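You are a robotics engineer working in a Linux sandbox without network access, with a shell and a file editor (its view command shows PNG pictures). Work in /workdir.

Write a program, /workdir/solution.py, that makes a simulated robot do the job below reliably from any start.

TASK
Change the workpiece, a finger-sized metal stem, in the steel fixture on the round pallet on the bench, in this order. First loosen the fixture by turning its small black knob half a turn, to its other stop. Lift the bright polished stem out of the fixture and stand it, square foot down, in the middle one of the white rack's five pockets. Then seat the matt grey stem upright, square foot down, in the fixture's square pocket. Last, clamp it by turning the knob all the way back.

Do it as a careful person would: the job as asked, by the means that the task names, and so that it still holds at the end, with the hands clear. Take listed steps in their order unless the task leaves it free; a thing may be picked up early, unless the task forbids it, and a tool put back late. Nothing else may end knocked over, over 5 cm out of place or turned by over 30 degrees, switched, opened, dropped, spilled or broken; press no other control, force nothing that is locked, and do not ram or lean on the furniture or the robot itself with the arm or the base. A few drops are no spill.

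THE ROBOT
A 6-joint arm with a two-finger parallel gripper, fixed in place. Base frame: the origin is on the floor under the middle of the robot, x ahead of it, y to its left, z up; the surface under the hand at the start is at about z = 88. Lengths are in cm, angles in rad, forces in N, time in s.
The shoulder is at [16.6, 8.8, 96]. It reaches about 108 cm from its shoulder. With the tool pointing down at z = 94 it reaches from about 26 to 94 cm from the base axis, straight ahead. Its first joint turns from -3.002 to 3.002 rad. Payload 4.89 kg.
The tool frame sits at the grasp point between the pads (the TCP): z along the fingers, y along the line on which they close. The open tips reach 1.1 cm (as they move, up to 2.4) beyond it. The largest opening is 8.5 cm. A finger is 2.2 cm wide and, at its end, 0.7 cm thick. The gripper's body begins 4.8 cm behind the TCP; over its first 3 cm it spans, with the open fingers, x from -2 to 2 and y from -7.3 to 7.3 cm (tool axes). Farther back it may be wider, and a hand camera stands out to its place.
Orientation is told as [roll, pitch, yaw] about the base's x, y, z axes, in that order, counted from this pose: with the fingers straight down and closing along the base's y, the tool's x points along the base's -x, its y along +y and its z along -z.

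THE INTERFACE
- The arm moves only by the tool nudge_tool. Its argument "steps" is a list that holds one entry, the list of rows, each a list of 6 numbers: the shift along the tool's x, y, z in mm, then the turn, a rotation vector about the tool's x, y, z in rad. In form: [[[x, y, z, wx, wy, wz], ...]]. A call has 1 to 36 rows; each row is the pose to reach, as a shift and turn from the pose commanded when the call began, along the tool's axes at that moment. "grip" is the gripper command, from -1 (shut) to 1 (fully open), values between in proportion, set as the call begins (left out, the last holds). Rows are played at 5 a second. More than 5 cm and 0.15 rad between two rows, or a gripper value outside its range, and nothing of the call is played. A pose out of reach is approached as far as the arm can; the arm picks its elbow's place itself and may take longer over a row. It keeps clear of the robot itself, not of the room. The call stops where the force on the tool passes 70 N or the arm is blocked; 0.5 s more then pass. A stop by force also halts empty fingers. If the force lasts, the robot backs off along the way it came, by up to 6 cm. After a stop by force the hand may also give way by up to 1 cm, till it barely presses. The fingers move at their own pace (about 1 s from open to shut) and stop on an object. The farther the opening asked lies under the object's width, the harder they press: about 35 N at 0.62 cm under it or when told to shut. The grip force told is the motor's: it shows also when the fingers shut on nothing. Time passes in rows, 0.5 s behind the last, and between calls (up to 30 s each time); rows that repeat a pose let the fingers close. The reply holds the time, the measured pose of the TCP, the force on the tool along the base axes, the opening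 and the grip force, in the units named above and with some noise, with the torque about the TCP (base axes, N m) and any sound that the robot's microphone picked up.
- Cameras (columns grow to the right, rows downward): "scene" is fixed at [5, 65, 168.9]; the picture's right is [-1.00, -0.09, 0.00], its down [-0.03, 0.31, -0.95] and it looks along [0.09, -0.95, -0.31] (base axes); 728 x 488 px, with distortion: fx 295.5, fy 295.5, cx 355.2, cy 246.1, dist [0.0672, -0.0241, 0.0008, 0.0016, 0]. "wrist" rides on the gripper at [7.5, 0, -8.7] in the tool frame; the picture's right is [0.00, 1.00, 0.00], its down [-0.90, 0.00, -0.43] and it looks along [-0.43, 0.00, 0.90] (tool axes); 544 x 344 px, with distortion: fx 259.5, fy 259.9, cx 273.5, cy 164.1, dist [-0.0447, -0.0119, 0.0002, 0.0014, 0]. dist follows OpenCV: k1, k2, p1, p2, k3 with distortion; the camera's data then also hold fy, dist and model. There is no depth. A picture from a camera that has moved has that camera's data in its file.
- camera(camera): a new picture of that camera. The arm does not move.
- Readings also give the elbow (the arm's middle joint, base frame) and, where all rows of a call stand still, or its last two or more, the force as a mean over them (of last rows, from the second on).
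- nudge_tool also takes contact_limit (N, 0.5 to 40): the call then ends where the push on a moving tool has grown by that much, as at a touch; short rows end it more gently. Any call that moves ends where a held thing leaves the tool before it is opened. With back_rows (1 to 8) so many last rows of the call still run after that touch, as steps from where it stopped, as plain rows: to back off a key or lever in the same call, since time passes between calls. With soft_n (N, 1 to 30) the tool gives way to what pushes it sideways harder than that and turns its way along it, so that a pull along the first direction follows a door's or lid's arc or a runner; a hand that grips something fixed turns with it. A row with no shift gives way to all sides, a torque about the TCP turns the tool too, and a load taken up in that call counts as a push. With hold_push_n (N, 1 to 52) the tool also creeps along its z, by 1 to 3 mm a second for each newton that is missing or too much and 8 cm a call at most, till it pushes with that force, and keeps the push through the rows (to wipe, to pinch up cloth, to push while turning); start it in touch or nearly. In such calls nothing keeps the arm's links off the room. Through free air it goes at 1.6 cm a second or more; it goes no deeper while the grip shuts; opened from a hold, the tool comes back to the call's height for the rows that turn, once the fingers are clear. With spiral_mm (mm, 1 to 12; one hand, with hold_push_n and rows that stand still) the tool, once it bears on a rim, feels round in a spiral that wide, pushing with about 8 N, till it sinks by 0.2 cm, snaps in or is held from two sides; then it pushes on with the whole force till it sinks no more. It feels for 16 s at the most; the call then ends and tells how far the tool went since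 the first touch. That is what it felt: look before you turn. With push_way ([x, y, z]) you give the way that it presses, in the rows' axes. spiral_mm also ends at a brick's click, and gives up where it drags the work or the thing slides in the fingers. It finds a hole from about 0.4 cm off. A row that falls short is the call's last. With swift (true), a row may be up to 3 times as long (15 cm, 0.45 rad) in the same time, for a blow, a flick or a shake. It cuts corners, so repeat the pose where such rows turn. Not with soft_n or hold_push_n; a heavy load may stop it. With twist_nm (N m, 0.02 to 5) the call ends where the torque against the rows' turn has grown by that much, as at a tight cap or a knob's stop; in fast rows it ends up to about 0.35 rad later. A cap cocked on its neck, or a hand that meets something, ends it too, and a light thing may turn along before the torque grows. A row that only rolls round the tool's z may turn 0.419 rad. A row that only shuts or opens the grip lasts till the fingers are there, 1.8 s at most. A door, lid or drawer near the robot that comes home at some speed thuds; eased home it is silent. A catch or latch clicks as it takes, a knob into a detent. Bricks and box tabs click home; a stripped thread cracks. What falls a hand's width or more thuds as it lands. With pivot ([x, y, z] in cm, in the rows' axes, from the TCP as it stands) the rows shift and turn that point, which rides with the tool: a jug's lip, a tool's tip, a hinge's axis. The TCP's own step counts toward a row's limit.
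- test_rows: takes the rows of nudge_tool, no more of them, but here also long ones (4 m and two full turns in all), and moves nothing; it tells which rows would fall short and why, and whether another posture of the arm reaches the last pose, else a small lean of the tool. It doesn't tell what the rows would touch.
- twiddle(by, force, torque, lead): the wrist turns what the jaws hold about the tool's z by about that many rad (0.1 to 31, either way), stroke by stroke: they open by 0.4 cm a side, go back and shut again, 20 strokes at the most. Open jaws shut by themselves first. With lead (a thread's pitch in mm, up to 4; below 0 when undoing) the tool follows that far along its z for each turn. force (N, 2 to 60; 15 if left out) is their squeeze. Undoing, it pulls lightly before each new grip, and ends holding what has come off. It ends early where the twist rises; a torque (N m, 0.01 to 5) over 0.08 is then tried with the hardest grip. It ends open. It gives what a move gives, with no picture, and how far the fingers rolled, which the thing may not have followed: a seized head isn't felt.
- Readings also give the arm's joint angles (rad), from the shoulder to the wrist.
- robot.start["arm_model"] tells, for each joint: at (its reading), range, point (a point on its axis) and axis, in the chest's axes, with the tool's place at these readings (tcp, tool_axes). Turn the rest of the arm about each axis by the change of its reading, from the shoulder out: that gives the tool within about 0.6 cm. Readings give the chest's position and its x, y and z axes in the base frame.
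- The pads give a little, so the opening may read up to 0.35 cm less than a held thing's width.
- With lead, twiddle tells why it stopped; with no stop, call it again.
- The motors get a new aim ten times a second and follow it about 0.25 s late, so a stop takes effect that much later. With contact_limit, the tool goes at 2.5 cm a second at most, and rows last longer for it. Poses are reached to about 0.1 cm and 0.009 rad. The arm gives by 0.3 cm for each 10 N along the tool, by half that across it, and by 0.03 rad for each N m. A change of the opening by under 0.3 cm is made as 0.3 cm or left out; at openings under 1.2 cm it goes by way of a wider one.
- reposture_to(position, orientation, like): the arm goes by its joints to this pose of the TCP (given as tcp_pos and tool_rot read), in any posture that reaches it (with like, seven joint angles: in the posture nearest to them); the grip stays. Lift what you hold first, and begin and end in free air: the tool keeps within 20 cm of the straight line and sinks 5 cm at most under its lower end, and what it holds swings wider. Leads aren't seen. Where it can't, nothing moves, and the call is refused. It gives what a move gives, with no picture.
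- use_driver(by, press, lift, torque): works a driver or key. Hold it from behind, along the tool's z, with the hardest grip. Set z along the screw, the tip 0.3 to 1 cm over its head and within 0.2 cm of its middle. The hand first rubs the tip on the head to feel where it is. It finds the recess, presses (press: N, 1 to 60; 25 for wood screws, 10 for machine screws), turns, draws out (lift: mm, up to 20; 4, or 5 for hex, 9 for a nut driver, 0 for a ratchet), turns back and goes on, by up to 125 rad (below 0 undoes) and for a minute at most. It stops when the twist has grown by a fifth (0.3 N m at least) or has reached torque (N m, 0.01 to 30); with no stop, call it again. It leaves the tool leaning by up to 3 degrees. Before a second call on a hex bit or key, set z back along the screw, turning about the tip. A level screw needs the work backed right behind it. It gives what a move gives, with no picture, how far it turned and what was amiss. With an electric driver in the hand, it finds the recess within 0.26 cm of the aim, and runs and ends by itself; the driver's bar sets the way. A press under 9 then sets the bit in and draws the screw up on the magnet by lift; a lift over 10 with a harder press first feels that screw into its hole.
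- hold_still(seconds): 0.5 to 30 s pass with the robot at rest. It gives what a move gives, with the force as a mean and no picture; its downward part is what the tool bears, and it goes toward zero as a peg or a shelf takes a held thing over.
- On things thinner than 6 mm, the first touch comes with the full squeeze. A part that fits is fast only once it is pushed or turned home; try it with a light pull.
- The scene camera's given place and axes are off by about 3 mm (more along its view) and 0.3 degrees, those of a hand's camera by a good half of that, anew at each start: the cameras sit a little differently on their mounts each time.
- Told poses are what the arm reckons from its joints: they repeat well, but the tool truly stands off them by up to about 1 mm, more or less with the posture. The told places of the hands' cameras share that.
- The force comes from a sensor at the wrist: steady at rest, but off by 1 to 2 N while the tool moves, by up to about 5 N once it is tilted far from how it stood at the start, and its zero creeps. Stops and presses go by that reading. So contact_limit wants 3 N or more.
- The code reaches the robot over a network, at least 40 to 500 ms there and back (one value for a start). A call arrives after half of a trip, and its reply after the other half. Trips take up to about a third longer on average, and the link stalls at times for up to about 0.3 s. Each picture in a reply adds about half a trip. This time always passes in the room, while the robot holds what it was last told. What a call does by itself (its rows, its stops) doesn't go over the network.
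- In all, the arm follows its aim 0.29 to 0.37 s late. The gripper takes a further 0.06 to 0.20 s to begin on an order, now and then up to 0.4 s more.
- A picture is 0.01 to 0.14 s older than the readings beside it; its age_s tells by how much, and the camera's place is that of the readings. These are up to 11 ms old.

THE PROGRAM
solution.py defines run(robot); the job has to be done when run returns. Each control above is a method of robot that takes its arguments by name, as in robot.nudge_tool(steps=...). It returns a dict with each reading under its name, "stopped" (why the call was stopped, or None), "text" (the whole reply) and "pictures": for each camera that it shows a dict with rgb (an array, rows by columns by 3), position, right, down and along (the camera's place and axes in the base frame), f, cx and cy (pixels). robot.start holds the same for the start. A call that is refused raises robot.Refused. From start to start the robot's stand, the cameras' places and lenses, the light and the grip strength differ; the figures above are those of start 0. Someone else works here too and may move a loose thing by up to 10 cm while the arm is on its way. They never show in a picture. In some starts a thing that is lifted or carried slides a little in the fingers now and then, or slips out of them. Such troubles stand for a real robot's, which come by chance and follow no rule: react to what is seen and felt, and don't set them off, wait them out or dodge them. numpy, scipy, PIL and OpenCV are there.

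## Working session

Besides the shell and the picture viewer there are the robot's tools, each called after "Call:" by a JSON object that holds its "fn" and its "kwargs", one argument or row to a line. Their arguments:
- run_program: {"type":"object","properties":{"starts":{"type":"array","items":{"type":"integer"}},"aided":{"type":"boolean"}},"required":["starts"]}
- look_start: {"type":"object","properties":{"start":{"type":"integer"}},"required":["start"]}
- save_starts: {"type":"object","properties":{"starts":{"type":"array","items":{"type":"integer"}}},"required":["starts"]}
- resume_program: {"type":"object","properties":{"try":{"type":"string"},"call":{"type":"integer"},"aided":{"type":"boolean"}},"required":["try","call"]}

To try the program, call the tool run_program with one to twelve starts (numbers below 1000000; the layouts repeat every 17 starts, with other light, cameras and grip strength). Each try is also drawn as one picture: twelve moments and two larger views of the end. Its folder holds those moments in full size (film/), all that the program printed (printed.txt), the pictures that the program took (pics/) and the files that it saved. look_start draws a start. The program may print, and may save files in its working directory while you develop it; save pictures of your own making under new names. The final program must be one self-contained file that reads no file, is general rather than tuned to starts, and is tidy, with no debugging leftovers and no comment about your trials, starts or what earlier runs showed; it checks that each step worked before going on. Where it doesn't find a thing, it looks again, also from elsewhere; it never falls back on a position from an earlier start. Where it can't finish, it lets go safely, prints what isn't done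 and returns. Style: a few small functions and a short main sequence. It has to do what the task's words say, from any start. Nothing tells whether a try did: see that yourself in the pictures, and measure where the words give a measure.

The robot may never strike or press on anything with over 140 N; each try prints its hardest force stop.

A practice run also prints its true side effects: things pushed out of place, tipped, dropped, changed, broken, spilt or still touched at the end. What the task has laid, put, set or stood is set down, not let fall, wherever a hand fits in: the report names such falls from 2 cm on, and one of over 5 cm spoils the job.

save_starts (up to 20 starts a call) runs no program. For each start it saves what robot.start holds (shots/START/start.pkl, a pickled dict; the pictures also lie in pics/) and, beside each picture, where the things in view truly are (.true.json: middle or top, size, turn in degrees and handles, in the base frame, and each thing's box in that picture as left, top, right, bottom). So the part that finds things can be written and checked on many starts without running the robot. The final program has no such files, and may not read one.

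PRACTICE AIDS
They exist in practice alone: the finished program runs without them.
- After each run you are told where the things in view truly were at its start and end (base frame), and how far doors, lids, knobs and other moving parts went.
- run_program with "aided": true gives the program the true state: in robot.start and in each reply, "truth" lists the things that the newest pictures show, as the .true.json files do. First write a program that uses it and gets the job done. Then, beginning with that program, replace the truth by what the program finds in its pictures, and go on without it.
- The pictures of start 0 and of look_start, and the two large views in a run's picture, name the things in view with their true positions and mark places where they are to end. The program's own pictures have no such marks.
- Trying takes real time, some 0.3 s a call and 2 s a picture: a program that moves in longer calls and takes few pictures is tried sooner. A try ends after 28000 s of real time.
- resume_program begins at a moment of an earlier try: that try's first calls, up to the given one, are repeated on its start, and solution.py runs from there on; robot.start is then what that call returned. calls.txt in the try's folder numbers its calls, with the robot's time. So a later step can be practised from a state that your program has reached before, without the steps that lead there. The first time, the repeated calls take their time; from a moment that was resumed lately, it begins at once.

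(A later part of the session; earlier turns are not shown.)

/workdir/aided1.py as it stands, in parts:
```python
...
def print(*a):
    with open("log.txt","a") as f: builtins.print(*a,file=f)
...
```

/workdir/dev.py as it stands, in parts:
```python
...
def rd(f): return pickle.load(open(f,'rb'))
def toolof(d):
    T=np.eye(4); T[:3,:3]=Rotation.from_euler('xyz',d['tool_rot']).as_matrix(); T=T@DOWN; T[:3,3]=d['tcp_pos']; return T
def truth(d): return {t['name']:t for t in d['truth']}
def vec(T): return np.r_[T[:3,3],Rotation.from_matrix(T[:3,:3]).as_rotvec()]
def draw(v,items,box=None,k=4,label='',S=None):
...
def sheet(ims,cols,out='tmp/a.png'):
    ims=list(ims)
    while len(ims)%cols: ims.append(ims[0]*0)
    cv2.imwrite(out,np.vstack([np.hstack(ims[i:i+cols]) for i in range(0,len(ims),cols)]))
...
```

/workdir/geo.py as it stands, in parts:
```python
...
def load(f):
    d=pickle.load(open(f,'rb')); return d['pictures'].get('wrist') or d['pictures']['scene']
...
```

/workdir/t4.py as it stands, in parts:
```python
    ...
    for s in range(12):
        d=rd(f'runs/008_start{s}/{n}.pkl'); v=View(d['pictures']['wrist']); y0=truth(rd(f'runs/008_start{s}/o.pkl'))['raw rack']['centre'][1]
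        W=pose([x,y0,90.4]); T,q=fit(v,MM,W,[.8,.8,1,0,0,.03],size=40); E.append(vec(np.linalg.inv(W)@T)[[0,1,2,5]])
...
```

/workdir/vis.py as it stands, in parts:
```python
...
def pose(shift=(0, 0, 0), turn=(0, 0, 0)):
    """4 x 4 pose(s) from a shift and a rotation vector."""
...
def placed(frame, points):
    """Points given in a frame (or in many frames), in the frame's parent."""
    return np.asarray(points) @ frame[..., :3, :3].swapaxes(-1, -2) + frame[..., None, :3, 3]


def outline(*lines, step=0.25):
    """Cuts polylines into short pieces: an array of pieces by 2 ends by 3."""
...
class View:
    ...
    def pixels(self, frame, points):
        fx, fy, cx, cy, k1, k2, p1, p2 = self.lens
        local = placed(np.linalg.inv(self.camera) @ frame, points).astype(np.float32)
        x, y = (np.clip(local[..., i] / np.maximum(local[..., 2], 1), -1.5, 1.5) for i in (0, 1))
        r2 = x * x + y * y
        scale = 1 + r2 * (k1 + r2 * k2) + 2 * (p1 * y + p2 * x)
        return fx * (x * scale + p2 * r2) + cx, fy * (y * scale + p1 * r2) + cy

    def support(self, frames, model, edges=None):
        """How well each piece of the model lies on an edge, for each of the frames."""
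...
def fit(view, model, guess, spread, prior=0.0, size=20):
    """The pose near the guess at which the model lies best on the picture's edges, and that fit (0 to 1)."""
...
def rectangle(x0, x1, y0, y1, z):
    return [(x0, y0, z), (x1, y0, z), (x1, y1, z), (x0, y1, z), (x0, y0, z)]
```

```bash
cd /workdir; cat >> vis.py <<'E'


PADS = outline(*[line for s in (-1, 1) for line in (
    [(0.85, s * y, z) for y, z in ((4.57, 1.07), (4.57, -2.45), (5.1, -2.45), (5.1, 1.07), (4.57, 1.07))],
    [(0.85, s * 4.26, 1.07), (-1.1, s * 4.26, 1.07), (-1.1, s * 4.26, -2.0)])], step=0.15)
RACK = np.concatenate([outline(rectangle(-3.25, 3.25, -13, 13, 0), step=0.8),
                       outline(*[rectangle(-1.05, 1.05, y - 0.85, y + 0.85, 0) for y in range(-10, 11, 5)], step=0.35)])
E
cat > t7.py <<'E'
from dev import *
W=pickle.load(open('tmp/wmounts.pkl','rb'))
def cal(files,sp=[.5,.5,.9,0,0,0.01]):
    D=[rd(f) for f in files]; V=[View(d['pictures']['wrist']) for d in D]; v=V[0]; v.edges=np.mean([a.edges for a in V],0)
    T=toolof(D[0]); F,q=fit(v,PADS,T,sp,0.0,size=40); return np.linalg.inv(v.camera)@T@np.linalg.inv(F)@v.camera,q
M={}
for s in range(12):
    m,q=cal([f'runs/008_start{s}/{n}.pkl' for n in('o','f0')]); M[s]=m
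    m1,q1=cal([f'shots/{s}/start.pkl']); m2,q2=cal([f'runs/008_start{s}/o.pkl'])
    print(s,vec(m),round(q,2),vec(m1)[:3]-vec(m)[:3],round(q1,2),vec(m2)[:3]-vec(m)[:3],round(q2,2),W[s][:3]-vec(m)[:3])
m,q=cal([f'runs/009_start5/{n}.pkl' for n in('s0','s1','s2','s3','p0')]); print(vec(m),q); M['9']=m
pickle.dump(M,open('tmp/mounts.pkl','wb'))
import fitmodel as fm
from scipy.optimize import least_squares
n=len(fm.names); mm=vec(m)
def res(x): return np.r_[fm.res(x)[:-6],(x[n:n+3]-mm[:3])/0.02,x[n+3:]/0.004]
r=least_squares(res,np.r_[fm.x0,np.zeros(6)],loss='soft_l1',f_scale=0.5)
print({n:round(float(v),2) for n,v in zip(fm.names,r.x)},r.x[-6:].round(4),np.sqrt(np.mean(r.fun**2)))
for nme in ('s0','s1','s2','s3','s7'):
    v=View(rd(f'runs/009_start5/{nme}.pkl')['pictures']['wrist'],m); T,q=fit(v,RACK,pose([58.5,5,90.4]),[1,1,1,0,0,.05],size=40); print(nme,vec(T),q)
E
python t7.py
```

```text
0 [-0.069  0.186 -0.269 -0.     0.    -0.001] 0.67 [ 0.008 -0.047  0.023] 0.67 [0.003 0.    0.004] 0.7 [0.098 0.001 0.018]
1 [-0.022  0.082 -0.254  0.    -0.001  0.001] 0.67 [0.01  0.007 0.023] 0.67 [-0.002 -0.     0.003] 0.7 [-0.039  0.035 -0.034]
2 [ 0.137  0.125 -0.152  0.     0.003 -0.006] 0.64 [0.007 0.017 0.003] 0.68 [ 0.007  0.002 -0.001] 0.65 [ 0.078 -0.048  0.006]
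3 [-0.031  0.189  0.141  0.    -0.001  0.001] 0.64 [-0.006  0.005  0.006] 0.64 [ 0.006 -0.001  0.001] 0.66 [ 0.014 -0.018 -0.016]
4 [-0.037  0.101 -0.121 -0.     0.001 -0.003] 0.68 [-0.04  -0.001  0.014] 0.69 [ 0.004 -0.    -0.001] 0.72 [-0.034 -0.008 -0.004]
5 [ 0.14   0.209 -0.639  0.     0.001 -0.002] 0.65 [-0.019 -0.049 -0.006] 0.73 [ 0.008  0.    -0.002] 0.66 [ 0.    -0.057  0.139]
6 [ 0.003  0.324 -0.496  0.    -0.     0.001] 0.62 [-0.012 -0.043  0.026] 0.66 [ 0.009  0.006 -0.003] 0.66 [-0.071 -0.104  0.09 ]
7 [ 0.025  0.025 -0.223  0.    -0.001  0.002] 0.63 [ 0.021 -0.01  -0.027] 0.62 [-0.     0.    -0.002] 0.67 [-0.034  0.031  0.01 ]
8 [ 0.025  0.251  0.008 -0.    -0.002  0.004] 0.66 [-0.037 -0.018 -0.   ] 0.69 [ 0.001 -0.001  0.002] 0.68 [ 0.004  0.024 -0.035]
9 [ 0.071  0.129 -0.093  0.     0.    -0.001] 0.65 [ 0.035 -0.01  -0.013] 0.69 [-0.013  0.002 -0.006] 0.67 [ 0.064  0.025 -0.022]
10 [ 0.188  0.212 -0.188  0.     0.002 -0.005] 0.69 [-0.019 -0.018  0.003] 0.7 [-0.001 -0.001  0.003] 0.72 [-0.027 -0.015 -0.036]
11 [-0.062 -0.041 -0.082  0.     0.002 -0.004] 0.65 [-0.002  0.027 -0.029] 0.72 [0.004 0.    0.   ] 0.65 [ 0.061  0.082 -0.05 ]
[ 0.124  0.251 -0.625 -0.     0.001 -0.002] 0.6725739240646362
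{'x0': 57.69, 'x1': 59.46, 'y0': 11.68, 'y1': 13.02, 'h': 90.82, 'bx0': 58.17, 'bx1': 59.03, 'by0': 11.69, 'by1': 12.81, 'bh': 91.56, 'wall': 90.05, 'jaw': 88.04, 'py0': 5.74, 'py1': 7.31, 'top': 102.25, 'end': 92.36, 'oy0': 4.61, 'oy1': 8.87, 'dx0': 88.71, 'dx1': 90.29, 'dy0': 7.41, 'dy1': 8.01, 'ex0': 91.18, 'ey0': 5.88, 'ey1': 7.27} [ 0.119  0.251 -0.625  0.     0.004 -0.   ] 0.4433506977686923
s0 [58.499  4.957 90.446  0.     0.     0.002] 0.7872067093849182
s1 [58.556  4.946 90.432  0.     0.     0.002] 0.8183031678199768
s2 [58.526  4.914 90.365  0.     0.     0.004] 0.45777779817581177
s3 [58.524  4.846 90.346  0.     0.     0.002] 0.25840121507644653
s7 [58.673  4.965 90.459  0.     0.     0.001] 0.5732222199440002
```

```bash
cd /workdir; cat >> dev.py <<'E'
import os
MOUNT=pickle.load(open('tmp/mounts.pkl','rb'))
def vw(s,n): return View(rd(f'runs/008_start{s}/{n}.pkl')['pictures']['wrist'],MOUNT[s])
def y0of(s): return truth(rd(f'runs/008_start{s}/o.pkl'))['raw rack']['centre'][1]
def flat(v,frame,xs,ys,z=0):
    A,B=np.meshgrid(xs,ys,indexing='ij'); u,w=v.pixels(frame,np.stack([A,B,A*0+z],-1).reshape(-1,3)); return cv2.remap(v.rgb,u.reshape(A.shape),w.reshape(A.shape),cv2.INTER_CUBIC)
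def grid(im,xs,ys,st=1):
    im=im[:,:,::-1].clip(0,255).astype('uint8').copy(); r=xs[1]-xs[0]
    for a in np.arange(np.ceil(xs[0]),xs[-1],st):
        i=int(round((a-xs[0])/r)); im[i,::3]=(0,255,255); cv2.putText(im,'%g'%a,(2,i-2),0,0.4,(0,255,255))
    for a in np.arange(np.ceil(ys[0]),ys[-1],st):
        i=int(round((a-ys[0])/r)); im[::3,i]=(0,255,255); cv2.putText(im,'%g'%a,(i+2,12),0,0.4,(0,255,255))
    return im
E
cat > t8.py <<'E'
from dev import *
xs=np.arange(-14,5,0.02); ys=np.arange(-5.5,5.5,0.02); ims=[]
for n,z in (('f0',-3.7),('f0',0),('p0',0),('f0',1.9)):
    ims.append(grid(np.mean([flat(vw(s,n),pose([89.04,y0of(s)+1.6,102.2]),xs,ys,z) for s in (0,1,2,4,5,9,11)],0),xs,ys))
sheet(ims,4)
E
python t8.py
```

```text
(no output)
```

View /workdir/tmp/a.png

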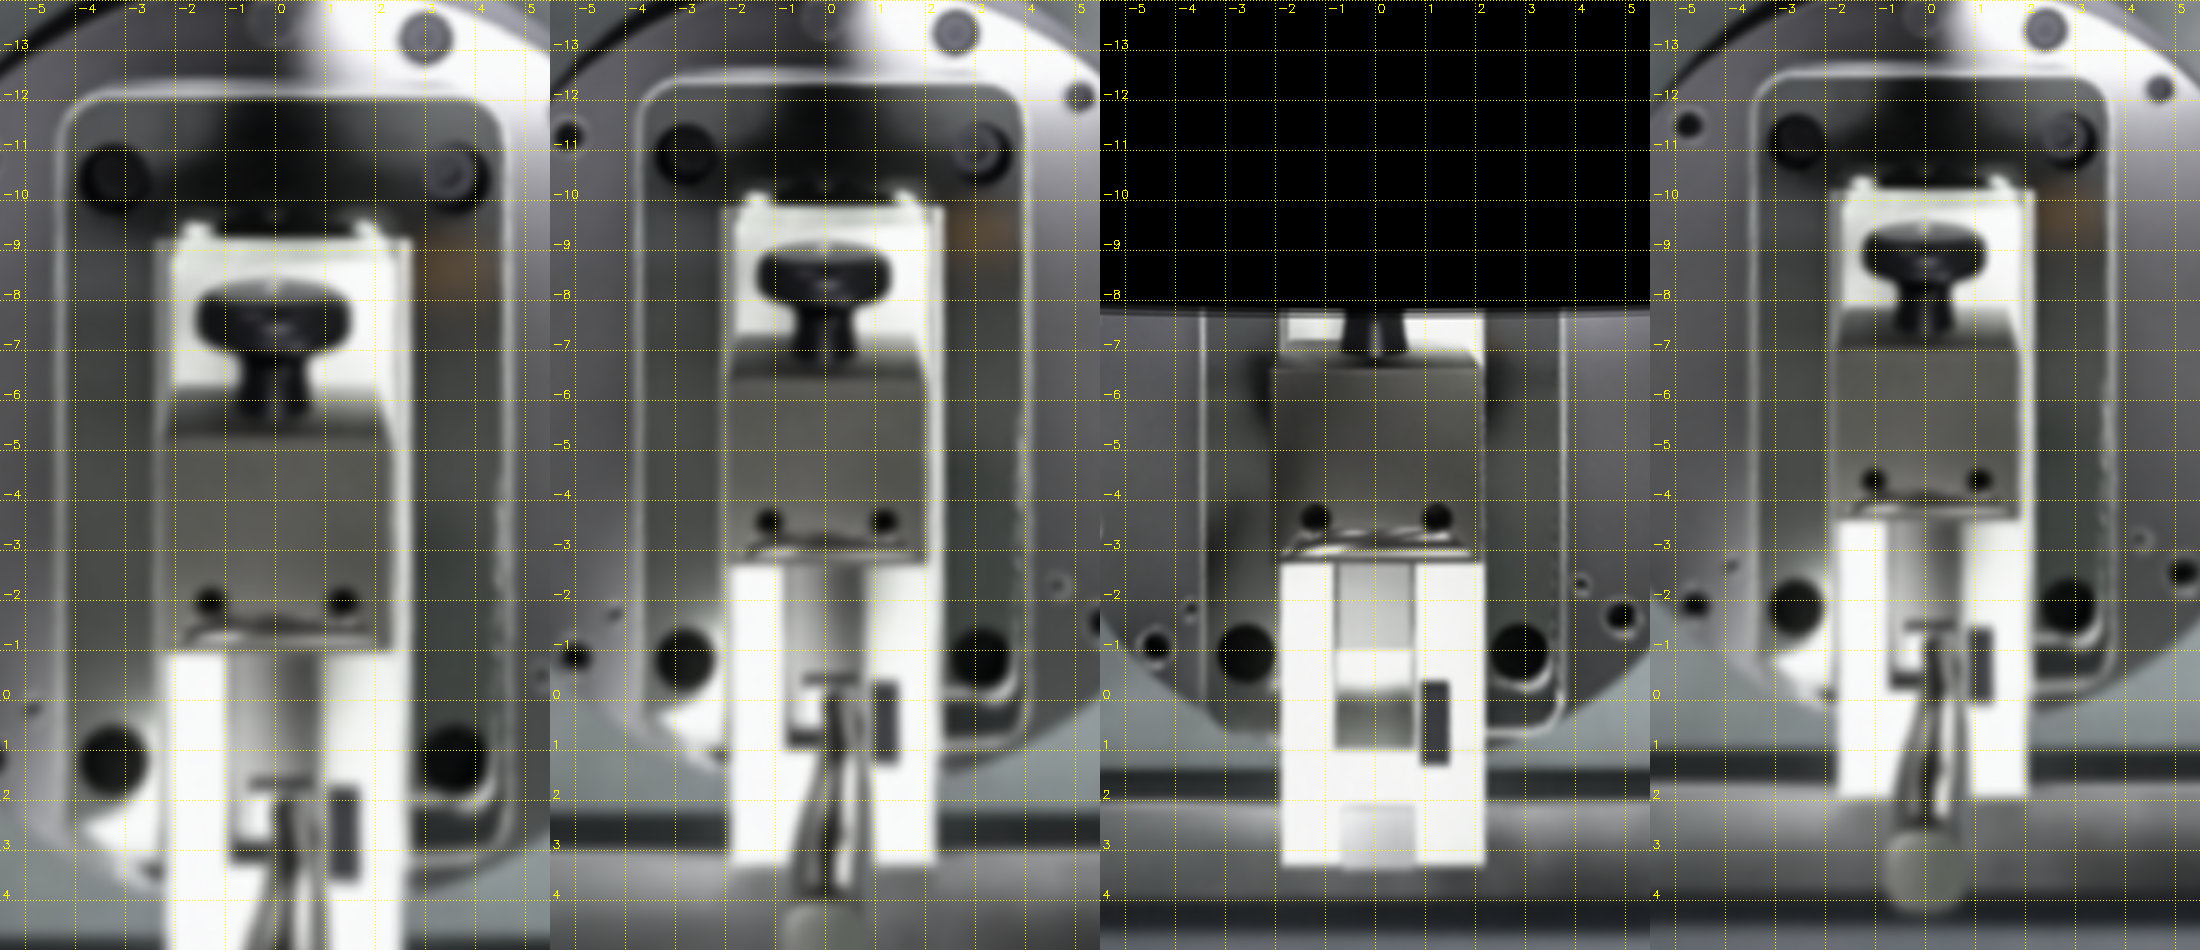

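```bash
cd /workdir; cat >> vis.py <<'E'


def ring(centre, u, v, count=12):
    angles = np.linspace(0, 2 * np.pi, count + 1)[:, None]
    return centre + np.cos(angles) * u + np.sin(angles) * v
E
cat > t9.py <<'E'
from dev import *
from scipy.optimize import minimize
S=(0,1,2,3,4,5,6,7,9,11)
V={n:[(vw(s,n),pose([89.04,y0of(s)+1.6,102.2])) for s in S] for n in ('o','f0','p0','b0','k0')}
def seg(l,n=8):
    out=[]
    for a,b in zip(l[:-1],l[1:]):
        e=np.linspace(a,b,n+1); out+=list(zip(e[:-1],e[1:]))
    return np.array(out)
def rg(c,u,v): r=ring(np.array(c),u,v,16); return np.stack([r[:-1],r[1:]],1)
G={
'hole0':(lambda q:rg(q[:3],q[3]*X,q[3]*Y),[-10.45,-3.2,-3.7,.68]),
'hole1':(lambda q:rg(q[:3],q[3]*X,q[3]*Y),[-10.45,3.5,-3.7,.68]),
'hole2':(lambda q:rg(q[:3],q[3]*X,q[3]*Y),[1.25,-3.2,-3.7,.68]),
'hole3':(lambda q:rg(q[:3],q[3]*X,q[3]*Y),[1.25,3.5,-3.7,.68]),
'screw0':(lambda q:rg(q[:3],q[3]*X,q[3]*Y),[-4.4,-1.05,1.9,.25]),
'screw1':(lambda q:rg(q[:3],q[3]*X,q[3]*Y),[-4.4,1.05,1.9,.25]),
'block':(lambda q:seg([(-2.5,q[0],q[3]),(q[2],q[0],q[3]),(q[2],q[1],q[3]),(-2.5,q[1],q[3])]),[-1.9,2.2,3.3,0]),
'plate':(lambda q:seg(rectangle(*q)),[-.37,1.27,.92,1.47,0]),
'slot':(lambda q:seg([(-2.5,q[0],q[3]),(q[2],q[0],q[3]),(q[2],q[1],q[3]),(-2.5,q[1],q[3])]),[-.8,.8,1,0]),
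'jaw':(lambda q:seg([(q[0],-.7,0),(q[0],.7,0)]),[-1]),
'topfar':(lambda q:seg([(q[0],-1.8,q[1]),(q[0],1.8,q[1])]),[-3.6,1.9]),
'topnear':(lambda q:seg([(q[0],-1.8,q[1]),(q[0],1.8,q[1])]),[-7.05,1.9]),
'knob':(lambda q:rg(q[:3],q[3]*Y,q[3]*Z),[-8.64,0,.4,1.35]),
'knobside':(lambda q:np.r_[seg([(-8.85,q[0],.4),(-8.4,q[0],.4)]),seg([(-8.85,q[1],.4),(-8.4,q[1],.4)])],[-1.35,1.35]),
'neck':(lambda q:np.r_[seg([(-7.9,q[0],.4),(-7.2,q[0],.4)]),seg([(-7.9,q[1],.4),(-7.2,q[1],.4)])],[-.6,.6]),
'basefront':(lambda q:seg([(q[0],-1.8,q[1]),(q[0],1.8,q[1])]),[-9.5,-1.2]),
'baseleft':(lambda q:seg([(-9.2,q[0],q[1]),(-7.3,q[0],q[1])]),[-1.9,-1.2]),
'baseright':(lambda q:seg([(-9.2,q[0],q[1]),(-3,q[0],q[1])]),[2.4,-1.2]),
'raiserfront':(lambda q:seg([(q[0],-3.2,q[1]),(q[0],3.4,q[1])]),[-12.05,-3.7]),
'raiserleft':(lambda q:seg([(-11,q[0],-3.7),(1,q[0],-3.7)]),[-4.25]),
'raiserright':(lambda q:seg([(-11,q[0],-3.7),(1,q[0],-3.7)]),[4.45]),
}
for k,(f,q0) in G.items():
    def sc(q,names): m=f(np.array(q)); return [np.mean([v.support(T[None],m).mean() for v,T in V[n]]) for n in names]
    names=('f0','p0','k0') if k not in('jaw','slot') else ('p0',)
    r=minimize(lambda q:-np.mean(sc(q,names))+0.02*np.sum((q-np.array(q0))**2),q0,method='Nelder-Mead',options=dict(initial_simplex=np.array(q0)+np.r_[np.zeros((1,len(q0))),np.eye(len(q0))*.1],xatol=.005,fatol=1e-4))
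    print(k,r.x.round(2),dict(zip(V,np.round(sc(r.x,V),2).tolist())))
E
python t9.py
```

```text
hole0 [-10.43  -3.22  -3.67   0.73] {'o': 0.44999998807907104, 'f0': 0.5, 'p0': 0.0, 'b0': 0.0, 'k0': 0.6600000262260437}
hole1 [-10.46   3.58  -3.66   0.73] {'o': 0.5199999809265137, 'f0': 0.36000001430511475, 'p0': 0.0, 'b0': 0.0, 'k0': 0.6000000238418579}
hole2 [ 1.2  -3.23 -3.68  0.72] {'o': 0.36000001430511475, 'f0': 0.6299999952316284, 'p0': 0.6399999856948853, 'b0': 0.6600000262260437, 'k0': 0.4000000059604645}
hole3 [ 1.14  3.56 -3.62  0.72] {'o': 0.23999999463558197, 'f0': 0.44999998807907104, 'p0': 0.5199999809265137, 'b0': 0.47999998927116394, 'k0': 0.47999998927116394}
screw0 [-4.48 -1.02  2.07  0.24] {'o': 0.07000000029802322, 'f0': 0.5299999713897705, 'p0': 0.4699999988079071, 'b0': 0.3799999952316284, 'k0': 0.20000000298023224}
screw1 [-4.51  1.07  2.12  0.25] {'o': 0.12999999523162842, 'f0': 0.49000000953674316, 'p0': 0.46000000834465027, 'b0': 0.38999998569488525, 'k0': 0.2800000011920929}
block [-1.87  2.19  3.26  0.06] {'o': 0.4399999976158142, 'f0': 0.41999998688697815, 'p0': 0.6499999761581421, 'b0': 0.5, 'k0': 0.12999999523162842}
plate [-0.33  1.36  0.94  1.47 -0.1 ] {'o': 0.3100000023841858, 'f0': 0.550000011920929, 'p0': 0.6499999761581421, 'b0': 0.6100000143051147, 'k0': 0.12999999523162842}
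slot [-0.84  0.8   0.95  0.02] {'o': 0.20999999344348907, 'f0': 0.4300000071525574, 'p0': 0.5699999928474426, 'b0': 0.4699999988079071, 'k0': 0.009999999776482582}
jaw [-1.03] {'o': 0.10000000149011612, 'f0': 0.0, 'p0': 0.5600000023841858, 'b0': 0.36000001430511475, 'k0': 0.3100000023841858}
topfar [-3.65  1.98] {'o': 0.23999999463558197, 'f0': 0.3400000035762787, 'p0': 0.550000011920929, 'b0': 0.41999998688697815, 'k0': 0.36000001430511475}
topnear [-7.02  1.9 ] {'o': 0.5400000214576721, 'f0': 0.4000000059604645, 'p0': 0.44999998807907104, 'b0': 0.36000001430511475, 'k0': 0.4300000071525574}
knob [-8.59 -0.02  0.29  1.35] {'o': 0.25999999046325684, 'f0': 0.20000000298023224, 'p0': 0.0, 'b0': 0.0, 'k0': 0.38999998569488525}
knobside [-1.33  1.3 ] {'o': 0.44999998807907104, 'f0': 0.7099999785423279, 'p0': 0.0, 'b0': 0.0, 'k0': 0.44999998807907104}
neck [-0.61  0.57] {'o': 0.03999999910593033, 'f0': 0.5600000023841858, 'p0': 0.49000000953674316, 'b0': 0.23000000417232513, 'k0': 0.009999999776482582}
basefront [-9.74 -0.88] {'o': 0.14000000059604645, 'f0': 0.49000000953674316, 'p0': 0.0, 'b0': 0.0, 'k0': 0.5799999833106995}
baseleft [-1.89 -1.13] {'o': 0.33000001311302185, 'f0': 0.7099999785423279, 'p0': 0.09000000357627869, 'b0': 0.029999999329447746, 'k0': 0.6800000071525574}
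baseright [ 2.58 -2.64] {'o': 0.49000000953674316, 'f0': 0.6899999976158142, 'p0': 0.33000001311302185, 'b0': 0.27000001072883606, 'k0': 0.49000000953674316}
raiserfront [-12.06  -3.69] {'o': 0.41999998688697815, 'f0': 0.6499999761581421, 'p0': 0.0, 'b0': 0.0, 'k0': 0.7300000190734863}
raiserleft [-4.22] {'o': 0.3700000047683716, 'f0': 0.5899999737739563, 'p0': 0.4399999976158142, 'b0': 0.36000001430511475, 'k0': 0.6000000238418579}
raiserright [4.58] {'o': 0.15000000596046448, 'f0': 0.4099999964237213, 'p0': 0.4300000071525574, 'b0': 0.3700000047683716, 'k0': 0.6600000262260437}
```

```bash
cd /workdir; cat > t10.py <<'E'
from dev import *
from scipy.optimize import minimize
m=MOUNT['9']
V=[View(rd(f'runs/009_start5/s{i}.pkl')['pictures']['wrist'],m) for i in range(9)]
T0=pose([58.575,12.35,90.4])
def shaft(S,eye):
    c=S[:,[1,2,0]]; n=np.cross(np.gradient(c,axis=0),c-eye)[:,:2]
    r=S[:,3:5]; off=r*r*n/np.linalg.norm(r*n,axis=1)[:,None]; off=np.c_[off,np.zeros(len(S))]
    return c+off,c-off
def seg(l,n=4):
    out=[]
    for a,b in zip(l[:-1],l[1:]):
        e=np.linspace(a,b,n+1); out+=list(zip(e[:-1],e[1:]))
    return np.array(out)
S=np.array([[1.3,-.05,-.17,.3,.28],[1.9,-.12,-.2,.42,.36],[2.7,-.25,-.25,.62,.5],[3.7,-.33,-.24,.78,.65],[4.7,-.28,-.18,.82,.68],[5.7,-.1,-.1,.76,.69],[6.7,.12,-.04,.68,.66],[7.7,.3,0,.65,.65]])
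def top(q):
    a=np.linspace(0,2*np.pi,25); r=(np.abs(np.cos(a))**q[6]+np.abs(np.sin(a))**q[6])**(-1/q[6]); x=q[3]*r*np.cos(a); y=q[4]*r*np.sin(a); x,y=x*np.cos(q[5])-y*np.sin(q[5]),x*np.sin(q[5])+y*np.cos(q[5])
    P=np.c_[q[1]+x,q[2]+y,q[0]+q[7]*x+q[8]*y]; return np.stack([P[:-1],P[1:]],1)
E=[placed(np.linalg.inv(T0),[v.camera[:3,3]])[0] for v in V]
def blur(v,s): return cv2.GaussianBlur(v.edges,(0,0),s)
tq=np.array([7.7,.3,0,.65,.65,0,2.6,0,0])
for sg in (4,2,0.5):
    B=[blur(v,sg) for v in V]
    r=minimize(lambda q:-np.mean([v.support(T0[None],top(q),b).mean() for v,b in zip(V,B)]),tq,method='Powell',bounds=[(7.3,8),(0,.6),(-.3,.3),(.5,.8),(.5,.8),(-.5,.5),(2,5),(-.2,.2),(-.2,.2)]); tq=r.x; print(tq,r.fun)
S[-1]=tq[:5]
for sg in (2,1,0.5):
    B=[blur(v,sg) for v in V]
    def cost(x):
        Q=S.copy(); Q[:-1,1:]=x.reshape(-1,4)
        return -np.mean([v.support(T0[None],np.concatenate([seg(l) for l in shaft(Q,e)]),b).mean() for v,e,b in zip(V,E,B)])+0.05*np.sum(np.diff(Q[:,1:],2,axis=0)**2)
    r=minimize(cost,S[:-1,1:].ravel(),method='L-BFGS-B',options=dict(eps=0.01,maxiter=25)); S[:-1,1:]=r.x.reshape(-1,4); print(r.fun)
print(S.round(2)); pickle.dump((S,tq),open('tmp/shaft.pkl','wb'))
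foot=outline(rectangle(-.885,.885,-.67,.67,.42),rectangle(-.41,.45,-.66,.46,1.16),step=.15)
sheet([draw(v,[(T0,np.concatenate([seg(l) for l in shaft(S,e)]+[top(tq),foot]))],S=(400,850)) for v,e in zip(V,E)],5)
E
python t10.py
```

```text
[ 7.719  0.29   0.035  0.642  0.612 -0.009  3.006  0.002  0.004] -0.16282892
[7.723 0.29  0.029 0.654 0.637 0.02  2.815 0.006 0.012] -0.27310583
[7.729 0.3   0.034 0.658 0.64  0.004 2.707 0.003 0.014] -0.37282172
-0.25427338059616317
-0.3023871603002264
-0.3253299341477399
[[ 1.3  -0.04 -0.16  0.4   0.24]
 [ 1.9  -0.1  -0.23  0.48  0.35]
 [ 2.7  -0.28 -0.29  0.64  0.5 ]
 [ 3.7  -0.42 -0.2   0.8   0.61]
 [ 4.7  -0.33 -0.09  0.89  0.7 ]
 [ 5.7  -0.17 -0.03  0.84  0.71]
 [ 6.7   0.09  0.02  0.7   0.7 ]
 [ 7.73  0.3   0.03  0.66  0.64]]
```

View /workdir/tmp/a.png

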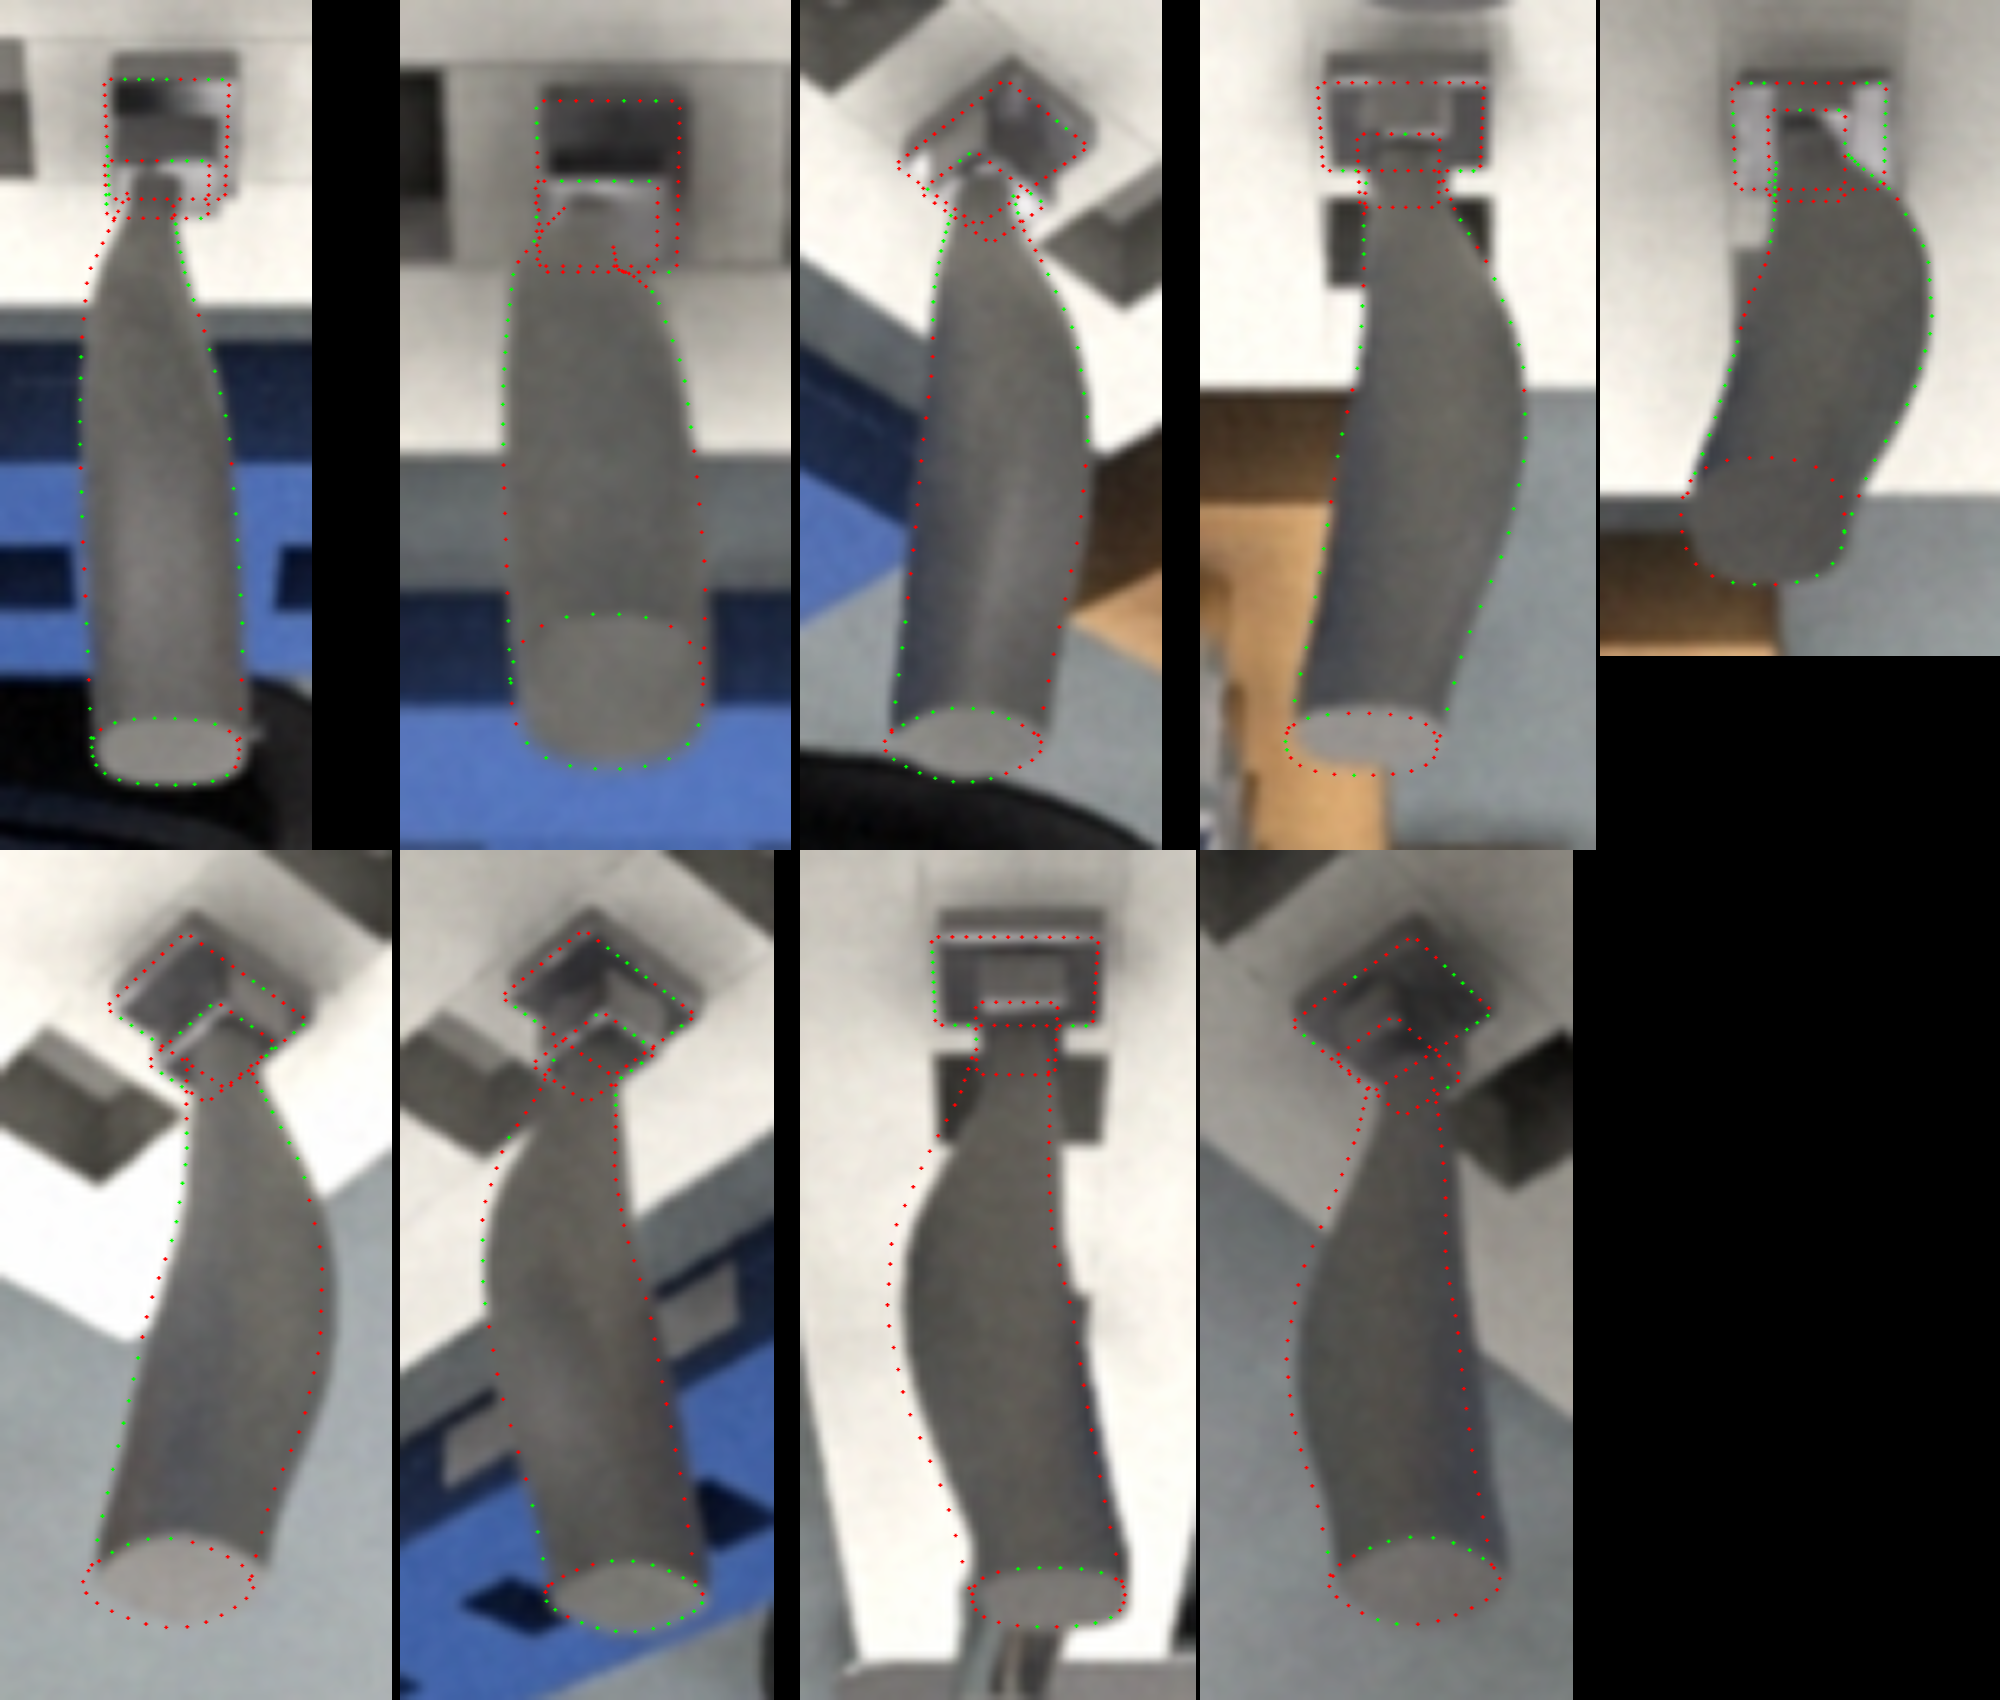

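```bash
cd /workdir; cat > t11.py <<'E'
from dev import *
from scipy.optimize import minimize
m=MOUNT['9']@pose([0,0,0],[0,-0.0045,0])
V=[View(rd(f'runs/009_start5/s{i}.pkl')['pictures']['wrist'],m) for i in range(9)]
T0=pose([58.575,12.35,90.4])
def shaft(S,eye):
    c=S[:,[1,2,0]]; n=np.cross(np.gradient(c,axis=0),c-eye)[:,:2]
    r=S[:,3:5]; off=r*r*n/np.linalg.norm(r*n,axis=1)[:,None]; off=np.c_[off,np.zeros(len(S))]
    return c+off,c-off
def seg(l,n=4):
    out=[]
    for a,b in zip(l[:-1],l[1:]):
        e=np.linspace(a,b,n+1); out+=list(zip(e[:-1],e[1:]))
    return np.array(out)
def top(q):
    a=np.linspace(0,2*np.pi,25); r=(np.abs(np.cos(a))**q[5]+np.abs(np.sin(a))**q[5])**(-1/q[5]); x=q[3]*r*np.cos(a); y=q[4]*r*np.sin(a)
    P=np.c_[q[1]+x,q[2]+y,q[0]+0*x]; return np.stack([P[:-1],P[1:]],1)
def box(lo,hi,eye):
    out=[]; B=np.array([lo,hi]); seen=np.array([eye<lo,eye>hi])
    for a in range(3):
        b,c=(a+1)%3,(a+2)%3
        for i in (0,1):
            for j in (0,1):
                if seen[i,b] or seen[j,c]:
                    e=B.copy(); e[:,b]=B[i,b]; e[:,c]=B[j,c]; out.append(seg(e,6)[1:-1])
    return np.concatenate(out)
def foot(f,e): return np.r_[box(np.array([f[0],f[2],0]),np.array([f[1],f[3],f[4]]),e),box(np.array([f[5],f[7],f[4]]),np.array([f[6],f[8],f[9]]),e)]
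S,tq=pickle.load(open('tmp/shaft.pkl','rb')); tq=np.r_[tq[:5],2.7]
f=np.array([-.885,.885,-.67,.67,.42,-.41,.45,-.66,.46,1.16])
E=[placed(np.linalg.inv(T0),[v.camera[:3,3]])[0] for v in V]
def model(S,tq,f,e): return np.concatenate([seg(l) for l in shaft(S,e)]+[top(tq),foot(f,e)])
for it in range(3):
    F=[fit(v,model(S,tq,f,e),T0,[.15,.15,0,0,0,0],0.03)[0] for v,e in zip(V,E)]
    B=[cv2.GaussianBlur(v.edges,(0,0),0.8) for v in V]
    def opt(g,x0): return minimize(g,x0,method='L-BFGS-B',options=dict(eps=0.008,maxiter=20)).x
    tq=opt(lambda q:-np.mean([v.support(T[None],top(q),b).mean() for v,b,T in zip(V,B,F)]),tq); S[-1]=tq[:5]
    f=opt(lambda q:-np.mean([v.support(T[None],foot(q,e),b).mean() for v,b,T,e in zip(V,B,F,E)]),f)
    def cost(x):
        Q=S.copy(); Q[:-1,1:]=x.reshape(-1,4)
        return -np.mean([v.support(T[None],np.concatenate([seg(l) for l in shaft(Q,e)]),b).mean() for v,e,b,T in zip(V,E,B,F)])+0.05*np.sum(np.diff(Q[:,1:],2,axis=0)**2)
    S[:-1,1:]=opt(cost,S[:-1,1:].ravel()).reshape(-1,4); print(cost(S[:-1,1:].ravel()),tq,f)
print(np.array([vec(T)[:2]-[58.575,12.35] for T in F]).T)
print(S.round(2))
sheet([draw(v,[(T,model(S,tq,f,e))],S=(300,620)) for v,e,T in zip(V,E,F) ][:8:1][:4]+[draw(V[7],[(F[7],model(S,tq,f,E[7]))],S=(300,620))],5)
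E
python t11.py
```

```text
-0.4673669252495084 [7.72  0.283 0.023 0.636 0.644 2.7  ] [-0.91   0.848 -0.677  0.733  0.471 -0.464  0.412 -0.648  0.484  1.222]
-0.4802184318467298 [7.72  0.272 0.016 0.636 0.649 2.7  ] [-0.917  0.851 -0.681  0.726  0.468 -0.479  0.408 -0.643  0.479  1.216]
-0.48205436509031957 [7.72  0.272 0.016 0.636 0.649 2.7  ] [-0.92   0.85  -0.683  0.724  0.468 -0.482  0.407 -0.643  0.478  1.216]
[[ 0.033  0.019  0.017  0.04   0.052  0.033  0.047  0.034  0.02 ]
 [-0.007 -0.009 -0.018 -0.053 -0.005 -0.035 -0.033 -0.077 -0.003]]
[[ 1.3  -0.   -0.22  0.38  0.21]
 [ 1.9  -0.06 -0.25  0.45  0.32]
 [ 2.7  -0.22 -0.29  0.63  0.51]
 [ 3.7  -0.38 -0.24  0.8   0.65]
 [ 4.7  -0.32 -0.15  0.91  0.71]
 [ 5.7  -0.17 -0.09  0.85  0.75]
 [ 6.7   0.09 -0.02  0.73  0.75]
 [ 7.72  0.27  0.02  0.64  0.65]]
```

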